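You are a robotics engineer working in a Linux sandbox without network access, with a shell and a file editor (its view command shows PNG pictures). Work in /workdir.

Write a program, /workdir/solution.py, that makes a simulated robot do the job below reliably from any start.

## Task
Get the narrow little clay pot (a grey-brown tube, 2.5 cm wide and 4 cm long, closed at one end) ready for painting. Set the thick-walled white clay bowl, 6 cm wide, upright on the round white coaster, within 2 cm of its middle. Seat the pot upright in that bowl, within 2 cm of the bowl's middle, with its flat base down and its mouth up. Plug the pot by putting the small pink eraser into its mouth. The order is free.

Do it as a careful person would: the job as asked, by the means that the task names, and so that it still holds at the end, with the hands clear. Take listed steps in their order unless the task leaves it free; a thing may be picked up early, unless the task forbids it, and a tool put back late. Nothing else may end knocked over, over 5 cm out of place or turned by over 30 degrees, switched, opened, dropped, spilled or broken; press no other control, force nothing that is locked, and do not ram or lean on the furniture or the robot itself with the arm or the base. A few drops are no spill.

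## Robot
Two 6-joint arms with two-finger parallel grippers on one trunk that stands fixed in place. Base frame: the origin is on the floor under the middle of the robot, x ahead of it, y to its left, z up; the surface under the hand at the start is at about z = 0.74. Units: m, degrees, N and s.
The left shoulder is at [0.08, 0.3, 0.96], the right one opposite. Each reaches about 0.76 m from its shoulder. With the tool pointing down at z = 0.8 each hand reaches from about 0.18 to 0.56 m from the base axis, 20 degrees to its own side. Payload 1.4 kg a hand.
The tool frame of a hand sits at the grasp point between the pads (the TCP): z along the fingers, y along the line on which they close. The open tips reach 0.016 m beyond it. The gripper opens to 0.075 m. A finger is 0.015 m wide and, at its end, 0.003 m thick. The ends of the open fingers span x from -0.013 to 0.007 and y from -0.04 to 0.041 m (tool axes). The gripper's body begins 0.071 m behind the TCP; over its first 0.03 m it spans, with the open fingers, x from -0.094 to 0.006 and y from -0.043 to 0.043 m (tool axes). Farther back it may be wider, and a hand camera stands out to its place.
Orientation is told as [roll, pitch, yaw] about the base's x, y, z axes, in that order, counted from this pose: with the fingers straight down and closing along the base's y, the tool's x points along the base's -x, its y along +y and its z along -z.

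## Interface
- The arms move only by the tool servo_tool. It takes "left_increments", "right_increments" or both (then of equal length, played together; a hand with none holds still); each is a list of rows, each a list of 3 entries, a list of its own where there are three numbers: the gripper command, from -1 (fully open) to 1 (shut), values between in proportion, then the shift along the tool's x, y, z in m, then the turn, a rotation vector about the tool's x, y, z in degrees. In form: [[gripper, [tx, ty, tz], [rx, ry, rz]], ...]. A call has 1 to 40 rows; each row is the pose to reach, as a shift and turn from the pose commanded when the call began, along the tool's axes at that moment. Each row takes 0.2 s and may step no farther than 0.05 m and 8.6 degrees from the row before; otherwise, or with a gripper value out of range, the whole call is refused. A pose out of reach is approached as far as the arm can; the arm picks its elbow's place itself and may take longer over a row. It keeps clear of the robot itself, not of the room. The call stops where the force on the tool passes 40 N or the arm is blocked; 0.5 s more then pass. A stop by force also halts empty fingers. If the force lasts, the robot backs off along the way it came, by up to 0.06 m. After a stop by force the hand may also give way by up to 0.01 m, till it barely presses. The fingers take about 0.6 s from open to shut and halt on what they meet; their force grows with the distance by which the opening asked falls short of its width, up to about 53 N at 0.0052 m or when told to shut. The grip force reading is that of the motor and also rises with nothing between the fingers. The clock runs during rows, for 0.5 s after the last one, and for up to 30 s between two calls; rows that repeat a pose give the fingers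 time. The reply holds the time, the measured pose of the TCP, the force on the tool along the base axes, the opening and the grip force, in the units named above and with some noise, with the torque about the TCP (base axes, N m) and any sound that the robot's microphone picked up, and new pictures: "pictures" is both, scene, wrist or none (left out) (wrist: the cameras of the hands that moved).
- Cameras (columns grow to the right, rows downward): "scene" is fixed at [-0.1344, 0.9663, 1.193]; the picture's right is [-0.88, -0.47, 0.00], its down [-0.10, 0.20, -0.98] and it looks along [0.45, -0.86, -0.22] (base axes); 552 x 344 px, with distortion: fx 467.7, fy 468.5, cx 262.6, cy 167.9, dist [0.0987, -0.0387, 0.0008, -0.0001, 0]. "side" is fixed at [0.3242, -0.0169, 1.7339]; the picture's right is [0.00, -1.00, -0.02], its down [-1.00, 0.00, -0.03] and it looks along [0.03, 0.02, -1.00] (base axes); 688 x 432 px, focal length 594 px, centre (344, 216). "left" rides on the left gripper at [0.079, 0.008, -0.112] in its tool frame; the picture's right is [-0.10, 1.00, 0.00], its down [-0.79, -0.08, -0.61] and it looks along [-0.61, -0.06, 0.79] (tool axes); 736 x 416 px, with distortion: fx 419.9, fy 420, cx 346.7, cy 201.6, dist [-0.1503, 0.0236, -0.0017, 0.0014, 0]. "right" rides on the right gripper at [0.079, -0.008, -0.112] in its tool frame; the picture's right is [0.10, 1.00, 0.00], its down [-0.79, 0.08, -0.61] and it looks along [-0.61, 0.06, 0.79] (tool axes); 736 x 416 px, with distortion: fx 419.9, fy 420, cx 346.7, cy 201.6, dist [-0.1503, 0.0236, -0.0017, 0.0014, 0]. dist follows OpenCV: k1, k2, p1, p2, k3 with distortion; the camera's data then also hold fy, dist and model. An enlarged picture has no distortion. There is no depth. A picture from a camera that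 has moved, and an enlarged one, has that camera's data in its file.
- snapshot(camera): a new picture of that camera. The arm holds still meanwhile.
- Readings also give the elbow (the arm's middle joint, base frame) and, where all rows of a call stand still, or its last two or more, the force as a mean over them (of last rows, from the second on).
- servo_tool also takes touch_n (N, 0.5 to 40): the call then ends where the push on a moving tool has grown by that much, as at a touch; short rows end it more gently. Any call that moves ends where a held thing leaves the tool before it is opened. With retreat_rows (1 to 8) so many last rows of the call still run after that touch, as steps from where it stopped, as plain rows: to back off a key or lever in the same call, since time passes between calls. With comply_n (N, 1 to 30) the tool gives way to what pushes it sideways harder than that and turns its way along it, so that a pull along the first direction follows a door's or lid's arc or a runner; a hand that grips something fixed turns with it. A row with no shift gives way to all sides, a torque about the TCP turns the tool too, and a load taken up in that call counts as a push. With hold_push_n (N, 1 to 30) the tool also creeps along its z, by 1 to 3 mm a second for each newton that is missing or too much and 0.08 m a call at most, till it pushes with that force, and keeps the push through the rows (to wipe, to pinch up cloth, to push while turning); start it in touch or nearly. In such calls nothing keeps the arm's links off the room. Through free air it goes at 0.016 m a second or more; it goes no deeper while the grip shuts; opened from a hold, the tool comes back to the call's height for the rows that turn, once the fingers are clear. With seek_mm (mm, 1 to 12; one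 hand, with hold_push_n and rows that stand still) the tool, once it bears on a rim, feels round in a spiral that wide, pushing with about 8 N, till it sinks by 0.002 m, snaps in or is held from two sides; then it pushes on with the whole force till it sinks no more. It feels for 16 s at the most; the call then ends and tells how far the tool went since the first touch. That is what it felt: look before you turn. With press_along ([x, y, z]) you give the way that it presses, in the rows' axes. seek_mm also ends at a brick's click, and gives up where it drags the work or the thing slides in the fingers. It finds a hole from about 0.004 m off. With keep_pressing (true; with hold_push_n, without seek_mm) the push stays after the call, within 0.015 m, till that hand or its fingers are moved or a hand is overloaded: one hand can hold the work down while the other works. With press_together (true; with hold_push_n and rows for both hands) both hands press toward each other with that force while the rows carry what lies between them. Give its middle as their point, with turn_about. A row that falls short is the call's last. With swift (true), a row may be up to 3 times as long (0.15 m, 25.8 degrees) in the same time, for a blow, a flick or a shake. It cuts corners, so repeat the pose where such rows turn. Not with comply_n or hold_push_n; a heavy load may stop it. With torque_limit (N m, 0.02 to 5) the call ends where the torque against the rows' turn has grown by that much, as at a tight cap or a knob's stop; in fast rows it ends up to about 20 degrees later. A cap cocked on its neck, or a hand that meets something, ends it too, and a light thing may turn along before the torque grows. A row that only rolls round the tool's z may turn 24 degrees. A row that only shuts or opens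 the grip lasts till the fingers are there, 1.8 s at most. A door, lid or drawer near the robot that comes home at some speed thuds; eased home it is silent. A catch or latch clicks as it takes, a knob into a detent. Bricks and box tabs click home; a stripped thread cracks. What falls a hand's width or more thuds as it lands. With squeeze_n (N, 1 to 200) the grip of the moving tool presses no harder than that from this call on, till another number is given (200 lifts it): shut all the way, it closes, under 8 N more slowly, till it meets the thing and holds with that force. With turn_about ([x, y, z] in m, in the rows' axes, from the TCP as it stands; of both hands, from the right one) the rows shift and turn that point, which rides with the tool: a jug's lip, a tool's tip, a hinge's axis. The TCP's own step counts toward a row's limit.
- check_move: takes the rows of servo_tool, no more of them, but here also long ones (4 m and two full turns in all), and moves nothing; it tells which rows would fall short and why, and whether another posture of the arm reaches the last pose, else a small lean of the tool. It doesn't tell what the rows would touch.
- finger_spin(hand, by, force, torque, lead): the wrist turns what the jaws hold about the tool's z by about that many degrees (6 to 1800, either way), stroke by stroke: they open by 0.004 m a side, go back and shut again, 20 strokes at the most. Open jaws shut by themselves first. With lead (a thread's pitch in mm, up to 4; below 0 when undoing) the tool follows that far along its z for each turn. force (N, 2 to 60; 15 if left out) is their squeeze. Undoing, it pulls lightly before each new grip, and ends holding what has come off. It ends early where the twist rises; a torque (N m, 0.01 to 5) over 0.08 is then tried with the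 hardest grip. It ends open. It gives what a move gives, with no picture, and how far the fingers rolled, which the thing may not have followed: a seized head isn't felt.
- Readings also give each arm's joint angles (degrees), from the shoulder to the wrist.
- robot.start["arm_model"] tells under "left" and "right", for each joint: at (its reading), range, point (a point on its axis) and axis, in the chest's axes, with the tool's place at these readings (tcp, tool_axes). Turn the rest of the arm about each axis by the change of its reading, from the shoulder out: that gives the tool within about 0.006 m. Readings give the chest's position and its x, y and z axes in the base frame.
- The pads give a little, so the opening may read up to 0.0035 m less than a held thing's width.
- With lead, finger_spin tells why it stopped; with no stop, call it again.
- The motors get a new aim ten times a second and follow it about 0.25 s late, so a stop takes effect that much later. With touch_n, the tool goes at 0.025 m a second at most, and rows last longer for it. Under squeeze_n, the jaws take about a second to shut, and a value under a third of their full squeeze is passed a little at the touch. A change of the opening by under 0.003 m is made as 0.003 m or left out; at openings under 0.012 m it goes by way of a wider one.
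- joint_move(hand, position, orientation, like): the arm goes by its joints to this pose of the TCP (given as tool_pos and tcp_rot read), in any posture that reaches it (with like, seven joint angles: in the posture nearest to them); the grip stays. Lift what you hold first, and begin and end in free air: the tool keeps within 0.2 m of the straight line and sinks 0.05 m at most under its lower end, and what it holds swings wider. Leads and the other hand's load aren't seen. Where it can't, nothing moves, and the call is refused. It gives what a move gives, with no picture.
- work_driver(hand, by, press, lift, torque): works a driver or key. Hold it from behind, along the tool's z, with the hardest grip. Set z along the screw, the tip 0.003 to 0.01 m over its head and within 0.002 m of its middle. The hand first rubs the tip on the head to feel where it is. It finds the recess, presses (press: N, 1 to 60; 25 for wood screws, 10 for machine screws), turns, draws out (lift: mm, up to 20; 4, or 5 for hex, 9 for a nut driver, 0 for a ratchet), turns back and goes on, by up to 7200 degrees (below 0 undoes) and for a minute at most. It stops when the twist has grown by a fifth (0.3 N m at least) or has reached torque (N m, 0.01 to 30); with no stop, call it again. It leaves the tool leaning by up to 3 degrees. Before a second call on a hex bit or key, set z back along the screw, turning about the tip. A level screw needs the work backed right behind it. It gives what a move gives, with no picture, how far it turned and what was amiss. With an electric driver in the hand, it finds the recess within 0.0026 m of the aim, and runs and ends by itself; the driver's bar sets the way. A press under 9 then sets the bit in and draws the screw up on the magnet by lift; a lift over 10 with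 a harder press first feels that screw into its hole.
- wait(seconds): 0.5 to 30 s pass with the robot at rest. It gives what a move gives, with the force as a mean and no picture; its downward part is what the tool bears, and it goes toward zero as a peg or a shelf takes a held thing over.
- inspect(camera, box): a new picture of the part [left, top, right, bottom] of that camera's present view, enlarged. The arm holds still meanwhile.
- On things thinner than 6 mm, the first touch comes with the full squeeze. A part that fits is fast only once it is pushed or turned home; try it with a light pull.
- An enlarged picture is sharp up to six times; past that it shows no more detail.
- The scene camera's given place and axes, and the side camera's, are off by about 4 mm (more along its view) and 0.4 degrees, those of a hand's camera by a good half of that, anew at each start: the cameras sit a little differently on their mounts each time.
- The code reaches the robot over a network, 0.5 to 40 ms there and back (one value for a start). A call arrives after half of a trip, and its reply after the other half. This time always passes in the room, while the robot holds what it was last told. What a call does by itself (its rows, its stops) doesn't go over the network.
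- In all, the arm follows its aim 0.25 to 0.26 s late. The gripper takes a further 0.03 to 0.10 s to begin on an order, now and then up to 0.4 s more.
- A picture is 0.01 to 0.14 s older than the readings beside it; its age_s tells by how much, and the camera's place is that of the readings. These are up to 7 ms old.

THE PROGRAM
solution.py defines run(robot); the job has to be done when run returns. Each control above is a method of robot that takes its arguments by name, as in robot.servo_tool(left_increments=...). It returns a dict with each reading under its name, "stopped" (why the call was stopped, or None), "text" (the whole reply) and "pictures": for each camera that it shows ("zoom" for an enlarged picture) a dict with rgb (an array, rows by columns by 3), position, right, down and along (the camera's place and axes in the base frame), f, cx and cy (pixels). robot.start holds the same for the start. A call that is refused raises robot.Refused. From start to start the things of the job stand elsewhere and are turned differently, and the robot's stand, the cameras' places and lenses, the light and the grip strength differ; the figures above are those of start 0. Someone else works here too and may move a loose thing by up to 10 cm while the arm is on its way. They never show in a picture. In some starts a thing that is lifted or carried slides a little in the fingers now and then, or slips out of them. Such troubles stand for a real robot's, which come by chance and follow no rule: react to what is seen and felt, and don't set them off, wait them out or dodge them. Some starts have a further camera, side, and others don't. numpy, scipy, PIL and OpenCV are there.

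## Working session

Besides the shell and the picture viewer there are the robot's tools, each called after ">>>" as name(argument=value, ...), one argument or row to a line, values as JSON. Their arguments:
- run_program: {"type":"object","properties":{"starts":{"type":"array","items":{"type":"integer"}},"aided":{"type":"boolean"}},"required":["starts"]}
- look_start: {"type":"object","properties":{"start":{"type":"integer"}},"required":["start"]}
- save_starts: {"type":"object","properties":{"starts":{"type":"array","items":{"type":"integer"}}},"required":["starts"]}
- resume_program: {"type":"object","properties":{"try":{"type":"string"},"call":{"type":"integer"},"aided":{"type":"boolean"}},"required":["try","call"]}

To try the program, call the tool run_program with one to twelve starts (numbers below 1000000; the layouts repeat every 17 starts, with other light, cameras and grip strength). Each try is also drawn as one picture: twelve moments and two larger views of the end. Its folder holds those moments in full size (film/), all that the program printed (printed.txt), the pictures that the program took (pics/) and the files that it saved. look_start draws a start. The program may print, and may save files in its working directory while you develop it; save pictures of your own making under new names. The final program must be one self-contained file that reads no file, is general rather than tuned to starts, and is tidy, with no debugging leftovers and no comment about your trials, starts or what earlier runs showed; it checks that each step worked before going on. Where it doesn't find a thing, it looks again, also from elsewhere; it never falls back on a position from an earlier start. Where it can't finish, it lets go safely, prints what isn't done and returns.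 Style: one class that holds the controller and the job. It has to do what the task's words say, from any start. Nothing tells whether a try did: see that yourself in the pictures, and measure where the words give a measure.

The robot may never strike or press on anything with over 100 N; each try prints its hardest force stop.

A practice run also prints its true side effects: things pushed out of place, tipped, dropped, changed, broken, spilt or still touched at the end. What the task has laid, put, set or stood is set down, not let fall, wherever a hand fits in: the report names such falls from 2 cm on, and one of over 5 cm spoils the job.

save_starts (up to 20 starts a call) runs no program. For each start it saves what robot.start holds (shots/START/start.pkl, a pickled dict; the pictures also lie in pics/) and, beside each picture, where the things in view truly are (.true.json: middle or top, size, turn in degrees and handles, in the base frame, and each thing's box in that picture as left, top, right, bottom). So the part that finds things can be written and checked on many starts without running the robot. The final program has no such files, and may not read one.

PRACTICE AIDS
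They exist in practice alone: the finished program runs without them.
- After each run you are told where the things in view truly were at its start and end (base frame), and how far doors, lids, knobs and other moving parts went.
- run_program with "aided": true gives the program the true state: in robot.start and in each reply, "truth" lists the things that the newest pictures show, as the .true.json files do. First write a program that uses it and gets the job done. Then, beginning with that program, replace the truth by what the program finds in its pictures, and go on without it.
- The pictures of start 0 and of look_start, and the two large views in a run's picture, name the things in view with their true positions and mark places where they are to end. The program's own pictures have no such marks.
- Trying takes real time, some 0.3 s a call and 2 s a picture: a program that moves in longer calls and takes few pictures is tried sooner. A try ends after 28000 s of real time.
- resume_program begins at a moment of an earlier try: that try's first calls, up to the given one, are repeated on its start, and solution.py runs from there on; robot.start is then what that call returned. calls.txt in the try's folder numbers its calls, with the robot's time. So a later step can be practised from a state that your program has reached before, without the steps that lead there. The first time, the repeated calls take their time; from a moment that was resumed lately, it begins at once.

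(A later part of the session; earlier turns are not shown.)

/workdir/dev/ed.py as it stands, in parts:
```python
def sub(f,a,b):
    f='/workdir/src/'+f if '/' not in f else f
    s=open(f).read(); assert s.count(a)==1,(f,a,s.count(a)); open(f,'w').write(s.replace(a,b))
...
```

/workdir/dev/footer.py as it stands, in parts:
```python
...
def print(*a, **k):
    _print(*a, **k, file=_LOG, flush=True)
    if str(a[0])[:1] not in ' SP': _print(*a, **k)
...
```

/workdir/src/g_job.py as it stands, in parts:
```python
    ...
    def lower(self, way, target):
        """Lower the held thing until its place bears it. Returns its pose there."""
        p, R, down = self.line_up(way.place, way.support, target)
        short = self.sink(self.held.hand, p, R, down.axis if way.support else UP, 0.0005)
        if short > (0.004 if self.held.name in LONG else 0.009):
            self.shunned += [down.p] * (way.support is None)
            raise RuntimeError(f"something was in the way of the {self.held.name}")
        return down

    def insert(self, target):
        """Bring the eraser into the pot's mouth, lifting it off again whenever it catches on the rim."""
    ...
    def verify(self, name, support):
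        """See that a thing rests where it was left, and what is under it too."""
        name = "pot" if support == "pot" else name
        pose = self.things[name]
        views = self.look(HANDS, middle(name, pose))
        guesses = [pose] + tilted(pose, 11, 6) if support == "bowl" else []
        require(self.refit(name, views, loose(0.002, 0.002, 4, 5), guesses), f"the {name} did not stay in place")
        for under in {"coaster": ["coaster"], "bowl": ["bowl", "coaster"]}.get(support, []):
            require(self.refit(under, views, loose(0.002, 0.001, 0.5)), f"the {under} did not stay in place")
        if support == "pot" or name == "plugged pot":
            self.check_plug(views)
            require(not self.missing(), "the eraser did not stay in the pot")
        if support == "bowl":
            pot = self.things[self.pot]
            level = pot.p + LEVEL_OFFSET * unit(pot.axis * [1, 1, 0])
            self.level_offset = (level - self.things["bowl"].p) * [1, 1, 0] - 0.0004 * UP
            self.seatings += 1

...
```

```bash
cd /workdir; grep -n -B14 -A26 "Trouble" runs/034_start107/log.txt | cut -c1-190
```

```text
154-  glide r to [ 493.3 -264.   175. ] by [162.8  75.2 -64.1] miss [-2.5 -1.4 -0.4] 0.4 F [-4.9  0.6 -1.3] w 74.4  
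155-   look l [ 0.3 -0.1  0. ] 0.1 r [ 0.1 -0.4  0.1] 0.1 
156-    fit#52 plugged pot share 0.75 n 162 moved [-0.8 -0.4  0.3] turned 1.7 tilt 1.5 base [585.5 -76.6  49.5]
157-    fit#54 bowl share 0.72 n 186 moved [ 0.1  0.3 -0.3] turned 0.1 tilt 0.1 base [589.7 -74.3   6.2]
158-  glide l to [582.7 -70.1  63.3] by [  3.5   2.7 -19.7] miss [-2.1 -0.9  0.1] 0.3 F [ 0.5 -0.9  1.8] w 25.2  
159-  settle l by [  3.5   2.7 -19.7] miss [-0.9 -0.1  0.1] 0.2 calls 2
160-   look l [-0.3 -0.6  0.1] 0.0 r [-0. -0.  0.] 0.0 
161-    fit#56 plugged pot share 0.79 n 173 moved [-0.6 -0.8  0. ] turned 0.2 tilt 0.4 base [587.8 -75.7  30.1]
162-    fit#58 bowl share 0.73 n 162 moved [ 0.2 -0.5  0. ] turned 0.1 tilt 0.1 base [589.9 -74.9   6.5]
163-  settle l by [2.  0.9 0.1] miss [-0.1 -0.3  1.1] 0.6 calls 2
164-   look l [-0.2 -0.1 -0. ] 0.0 r [-0.1 -0.1  0. ] 0.1 
165-    fit#60 plugged pot share 0.78 n 174 moved [ 0.1  0.3 -0.2] turned 0.5 tilt 0.9 base [590.2 -74.9  31.2]
166-    fit#62 bowl share 0.73 n 164 moved [-0.  -0.1  0.1] turned 0.0 tilt 0.0 base [589.8 -74.9   6.6]
167-  sink 9.3 [ 1.1 -0.5 13.3] [ 1.  -0.7 13.6] [ 0.6 -0.2 11.7] [ 0.1 -0.2  9.9] [-0.1 -0.3  9.3]
168:Trouble: something was in the way of the plugged pot
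169-  glide l to [582.8 -70.8  80. ] by [ 0.  0. 20.] miss [-0.3  0.1 -3.9] 0.1 F [ 5.2 -3.9 -3.9] w 25.2  
170-  glide r to [ 330. -340.  240.] by [-161.9  -74.4   64.8] miss [ 0.  -0.2  1.7] 0.5 F [3.6 0.4 0.1] w 74.4  
171-   look l [-0.  -0.   0.1] 0.0 
172-    fit#64 plugged pot share 0.77 n 91 moved [ 1.5 -0.2 -0.3] turned 0.3 tilt 0.8 base [591.1 -75.6  42.5]
173-  dest bowl [589.8 -74.9 757.3] score 1.04 z [0.65, -0.4, -0.64] free 18.5
174-  glide l to [581.8 -70.   82.2] by [-0.8  0.8  5.8] miss [-0.2 -0.  -2.2] 0.2 F [ 1.5 -1.7 -2.6] w 25.2  
175-  outlook (array([ 534.1, -257.2,  903.2]), array([ 0.2,  0.5, -0.8]))
176-  glide r to [ 534.1 -257.2  163.2] by [204.2  83.  -78.5] miss [ 1.4 -0.8 -0.7] 0.4 F [-3.5  0.4 -0.2] w 74.4  
177-   look l [-0.   0.1  0.4] 0.0 r [ 0.1 -0.4  0.1] 0.1 
178-    fit#65 plugged pot share 0.77 n 173 moved [-1.4  0.1  0.1] turned 0.3 tilt 0.3 base [588.3 -74.6  47. ]
179-    fit#67 bowl share 0.73 n 183 moved [-0.2  0.7 -0.2] turned 0.1 tilt 0.1 base [589.7 -74.3   6.3]
180-  glide l to [583.1 -69.5  63.8] by [  1.4   0.4 -17.1] miss [-2.  -0.5 -0. ] 0.2 F [-2.2  1.   1.3] w 25.2  
181-  settle l by [  1.4   0.4 -17.1] miss [0.6 0.8 0.8] 0.2 calls 3
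182-   look l [-0.1  0.   0.2] 0.1 r [ 0.1 -0.1  0. ] 0.1 
183-    fit#69 plugged pot share 0.75 n 172 moved [0.3 0.3 0.7] turned 0.2 tilt 0.2 base [590.6 -73.1  31.7]
184-    fit#71 bowl share 0.75 n 164 moved [ 0.  -0.4  0.1] turned 0.1 tilt 0.1 base [589.7 -74.7   6.6]
185-  settle l by [-0.9 -1.5 -1.4] miss [-0.1  0.   1.4] 0.3 calls 1
186-   look l [ 0.2  0.1 -0.2] 0.1 r [ 0. -0.  0.] 0.0 
187-    fit#73 plugged pot share 0.72 n 174 moved [ 0.6  1.1 -0.2] turned 0.3 tilt 0.4 base [590.6 -73.4  31.4]
188-    fit#75 bowl share 0.75 n 164 moved [-0.  -0.1  0.1] turned 0.1 tilt 0.1 base [589.7 -74.8   6.6]
189-  sink 0.8 [ 1.6  0.3 14.3] [ 0.5 -0.4 11.5] [ 0.8  0.3 10.7] [0.5 1.6 6. ] [ 0.3 -0.1  0.8]
190-  fingers l 40.6 -> 41.1 force 0.0 
191-  glide l to [583.8 -71.4  98.8] by [ 0.  0. 45.] miss [-0.3  0.4 -3.2] 0.0 F [-0.1  0.5 -3.1] w 41.1  
192-   look l [0.1 0.1 0. ] 0.0 r [-0.  0.  0.] 0.0 
193-    fit#77 plugged pot share 0.79 n 189 moved [ 0.7 -0.6 -0.2] turned 0.5 tilt 0.5 base [590.1 -75.3  17. ]
194-    fit#79 plugged pot share 0.77 n 189 moved [0.7 4.  0.2] turned 10.3 tilt 0.8 base [590.2 -75.1  17.1]
```

```bash
cd /workdir; sed -n '5,6p;92,102p' runs/034_start80/log.txt | cut -c1-200; python - <<'E'
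import cv2
im=cv2.imread('runs/034_start80/fits0.jpg'); print(im.shape)
cv2.imwrite('view/a.png', cv2.resize(im[720:1440], None, fx=.7, fy=.7, interpolation=cv2.INTER_AREA))
r=cv2.imread('runs/034_start80/relief0.png'); cv2.imwrite('view/b.png', cv2.resize(r,None,fx=1.6,fy=1.6,interpolation=cv2.INTER_NEAREST))
E
```

```text
SURVEY {'bowl': array([449.5, 237.1, 749.7]), 'coaster': array([441.5,  63. , 743.4]), 'pot': (array([473.4,   4.9, 752.3]), array([0., 1., 0.])), 'eraser': array([584.2, 171.8, 751.9])} seats {'left'
PLAN pot left lean -70 z [-0.01, -0.33, -0.94] -> (array([537. , 223. , 752.4]), array([-0.5, -0.9,  0. ])) v 0.60 t 24
    fit#23 eraser share 0.96 n 53 moved [ 0.1  0.  -0. ] turned 0.1 tilt 0.1 base [584.1 171.8  -0. ]
  fingers l 0.0 -> 14.9 force 17.1 
  glide l to [582.5 168.4  49.2] by [ 0.  0. 20.] miss [ 0.8  0.7 -0.6] 0.1 F [ 2.1  0.  -2.2] w 14.9  
 PICKED
   look l [-0.1 -0.2 -0.2] 0.0 
    fit#24 eraser share 0.92 n 35 moved [ 1.1 -1.8 -1.6] turned 0.4 tilt 0.3 base [586.6 169.8  17.6]
  dest pot [535.1 223.5 771.4] score 0.91 z [0.19, 0.48, -0.85] free 14.4
  glide l to [583.2 168.9  53.4] by [0. 0. 5.] miss [-0.5  0.3 -1.3] 0.1 F [ 1.6 -1.8 -2.1] w 14.9  
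  glide l to [531.7 221.   93.1] by [-51.   51.9  41. ] miss [ 0.7  1.2 -1.5] 0.3 F [ 4.8 -2.  -1.9] w 14.9  
  outlook None
   look l [0.6 0.  0.5] 0.1 r [ 0.1 -0.3  0. ] 0.0 
(1440, 1920, 3)
```

View /workdir/view/a.png

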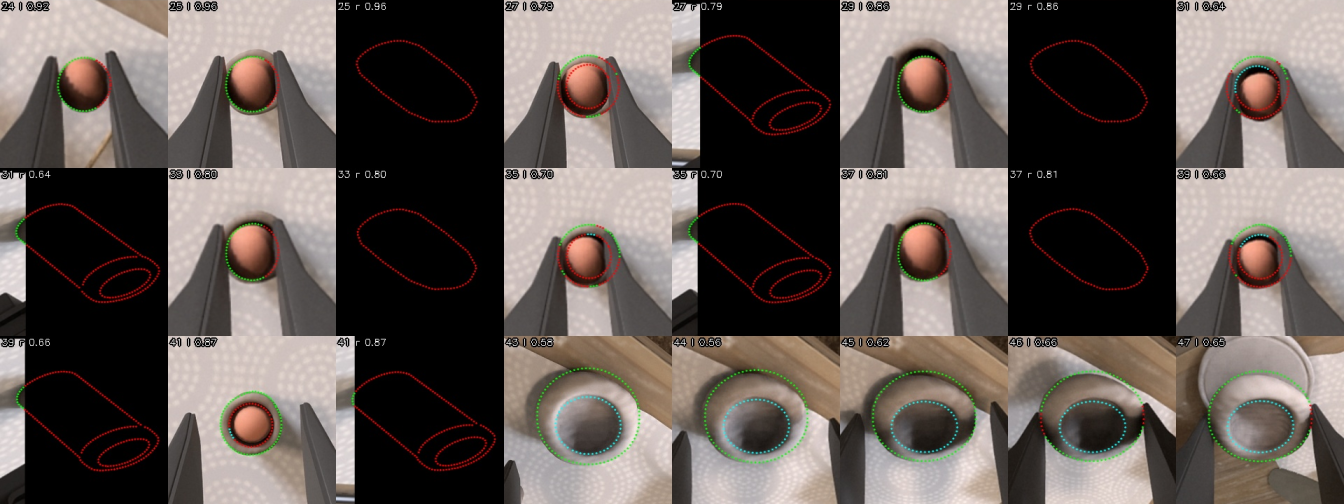

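```bash
cd /workdir; grep -c "outlook None" runs/02[5-9]_*/log.txt runs/03*/log.txt | grep -v ":0"; grep -h -B4 "outlook None" runs/02[5-9]_*/log.txt runs/03*/log.txt | grep dest | cut -c1-120; grep -h "outlook" runs/03[2-4]*/log.txt | wc -l
```

```text
runs/025_start29/log.txt:1
runs/026_start12/log.txt:1
runs/027_start8/log.txt:1
runs/028_start42/log.txt:1
runs/029_start46/log.txt:1
runs/029_start50/log.txt:1
runs/029_start52/log.txt:1
runs/029_start53/log.txt:1
runs/030_start1/log.txt:1
runs/030_start2/log.txt:1
runs/030_start3/log.txt:1
runs/031_start2/log.txt:1
runs/032_start59/log.txt:1
runs/032_start63/log.txt:1
runs/032_start67/log.txt:1
runs/033_start69/log.txt:1
runs/033_start70/log.txt:1
runs/033_start76/log.txt:1
runs/034_start80/log.txt:2
runs/034_start84/log.txt:1
  dest None [555.  250.3 752.4] score 1.09 z [0.15, 0.25, -0.96] free 16.6
  dest None [549.  246.3 752.4] score 1.07 z [0.18, 0.32, -0.93] free 16.6
  dest None [599. 231. 740.] score 0.63 z [0.34, 0.61, -0.72] free 23.8
  dest None [575. 147. 740.] score 1.01 z [0.72, 0.25, -0.65] free 11.3
  dest None [537. 223. 740.] score 0.60 z [0.22, 0.59, -0.78] free 19.4
  dest None [543. 111. 740.] score 0.61 z [0.35, 0.43, -0.83] free 13.8
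  dest None [567. 213. 740.] score 0.63 z [0.28, 0.48, -0.83] free 13.1
  dest None [587. 229. 740.] score 0.63 z [0.27, 0.48, -0.84] free 24.1
  dest None [565. 215. 740.] score 0.72 z [0.3, 0.55, -0.78] free 23.5
  dest None [587. 227. 740.] score 0.63 z [0.29, 0.48, -0.83] free 23.8
  dest None [553. 123. 740.] score 0.69 z [0.4, 0.48, -0.78] free 22.0
  dest None [587. 229. 740.] score 0.63 z [0.29, 0.47, -0.83] free 22.1
  dest None [567. 141. 740.] score 0.81 z [0.42, 0.47, -0.78] free 24.3
  dest None [545. 259. 740.] score 0.55 z [0.17, 0.5, -0.85] free 12.9
  dest None [599. 215. 740.] score 0.58 z [0.29, 0.48, -0.83] free 22.3
  dest None [569. 211. 740.] score 0.64 z [0.26, 0.48, -0.83] free 14.0
  dest None [551. 203. 740.] score 0.63 z [0.29, 0.47, -0.83] free 23.2
  dest None [569. 143. 740.] score 0.59 z [0.36, 0.43, -0.83] free 13.0
  dest None [547.  240.3 752.4] score 1.08 z [0.19, 0.33, -0.93] free 14.3
  dest pot [535.1 223.5 771.4] score 0.91 z [0.19, 0.48, -0.85] free 14.4
  dest None [587. 213. 740.] score 0.61 z [0.29, 0.48, -0.83] free 22.2
193
```

```bash
cd /workdir; python - <<'E'
import sys; sys.path.insert(0,'dev')
from ed import sub
sub('g_job.py', 'f"the {name} did not stay in place"', 'f"the {name} was not seen in place"')
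sub('g_job.py', 'f"the {under} did not stay in place"', 'f"the {under} was not seen in place"')
sub('g_job.py', '"the eraser did not stay in the pot"', '"the eraser was not seen in the pot"')
sub('g_job.py', 'f"something was in the way of the {self.held.name}"', 'f"the {self.held.name} stopped short of its place"')
E
sh dev/build.sh final; cp -r src src_final; awk 'length>120' solution.py
grep -n -i -E "open\(|pickle|truth|imwrite|imread|debug|todo|start ?[0-9]|trial|\bruns?\b|np\.load|__file__|import " solution.py
echo ---; grep -n "print(" solution.py
python - <<'E'
import ast, re, collections
s=open('/workdir/solution.py').read(); t=ast.parse(s)
names=collections.Counter(re.findall(r'[A-Za-z_][A-Za-z_0-9]*', s))
defs=[n.name for n in ast.walk(t) if isinstance(n,(ast.FunctionDef,ast.ClassDef))]
consts=[x.id for n in t.body if isinstance(n,ast.Assign) for tg in n.targets for x in ast.walk(tg) if isinstance(x,ast.Name)]
imps=[a.asname or a.name for n in t.body if isinstance(n,(ast.Import,ast.ImportFrom)) for a in n.names]
print('unused:', [n for n in defs+consts+imps if names[n]<2 and n!='__init__'])
print('classes:', [n.name for n in ast.walk(t) if isinstance(n,ast.ClassDef)])
E
md5sum solution.py
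```

```text
1968 solution.py
8:from types import SimpleNamespace as Record
10:import cv2
11:import numpy as np
12:from scipy import ndimage
13:from scipy.interpolate import interp1d
14:from scipy.linalg import block_diag
15:from scipy.spatial import ConvexHull, KDTree
16:from scipy.spatial.transform import Rotation
857:        trials = np.random.default_rng(0).normal(size=(800, len(start))) * 1.3
858:        starts += list(trials[np.argsort(-value(trials, 2 * tolerance))[:6]])
1956:    def run(self):
1967:def run(robot):
1968:    PotJob(robot).run()
---
385:def table_footprint(view, x, y):
397:    return seen & (table_footprint(view, x[:, None], y) < 2.5 * pitch)
753:def footprint(name, pose, margin):
904:        weight = 0.4 * footprint(name, pose, 0)[crop] + 0.6 * footprint(name, pose, 0.01)[crop]
1224:        near = footprint(name, pose, 0.012) & (self.clutter < top + 0.008)
1225:        neighbours = widen(np.where(near, 0, self.clutter), 0.01) * ~footprint(name, pose, 0.002)
1263:            relief = np.where(footprint(name, pose, 0.008), np.minimum(self.relief_of_things(), heights), heights)
1319:        relief = np.where(footprint("pot", pot, 0.008), 0, self.relief())
1951:            print("Trouble:", trouble)
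1964:        print("Not done: " + "; ".join(self.undone()) if self.undone() else "Done.")
unused: []
classes: ['PotJob']
131d9078b16923dd619c3d06a97e38fc  solution.py
```

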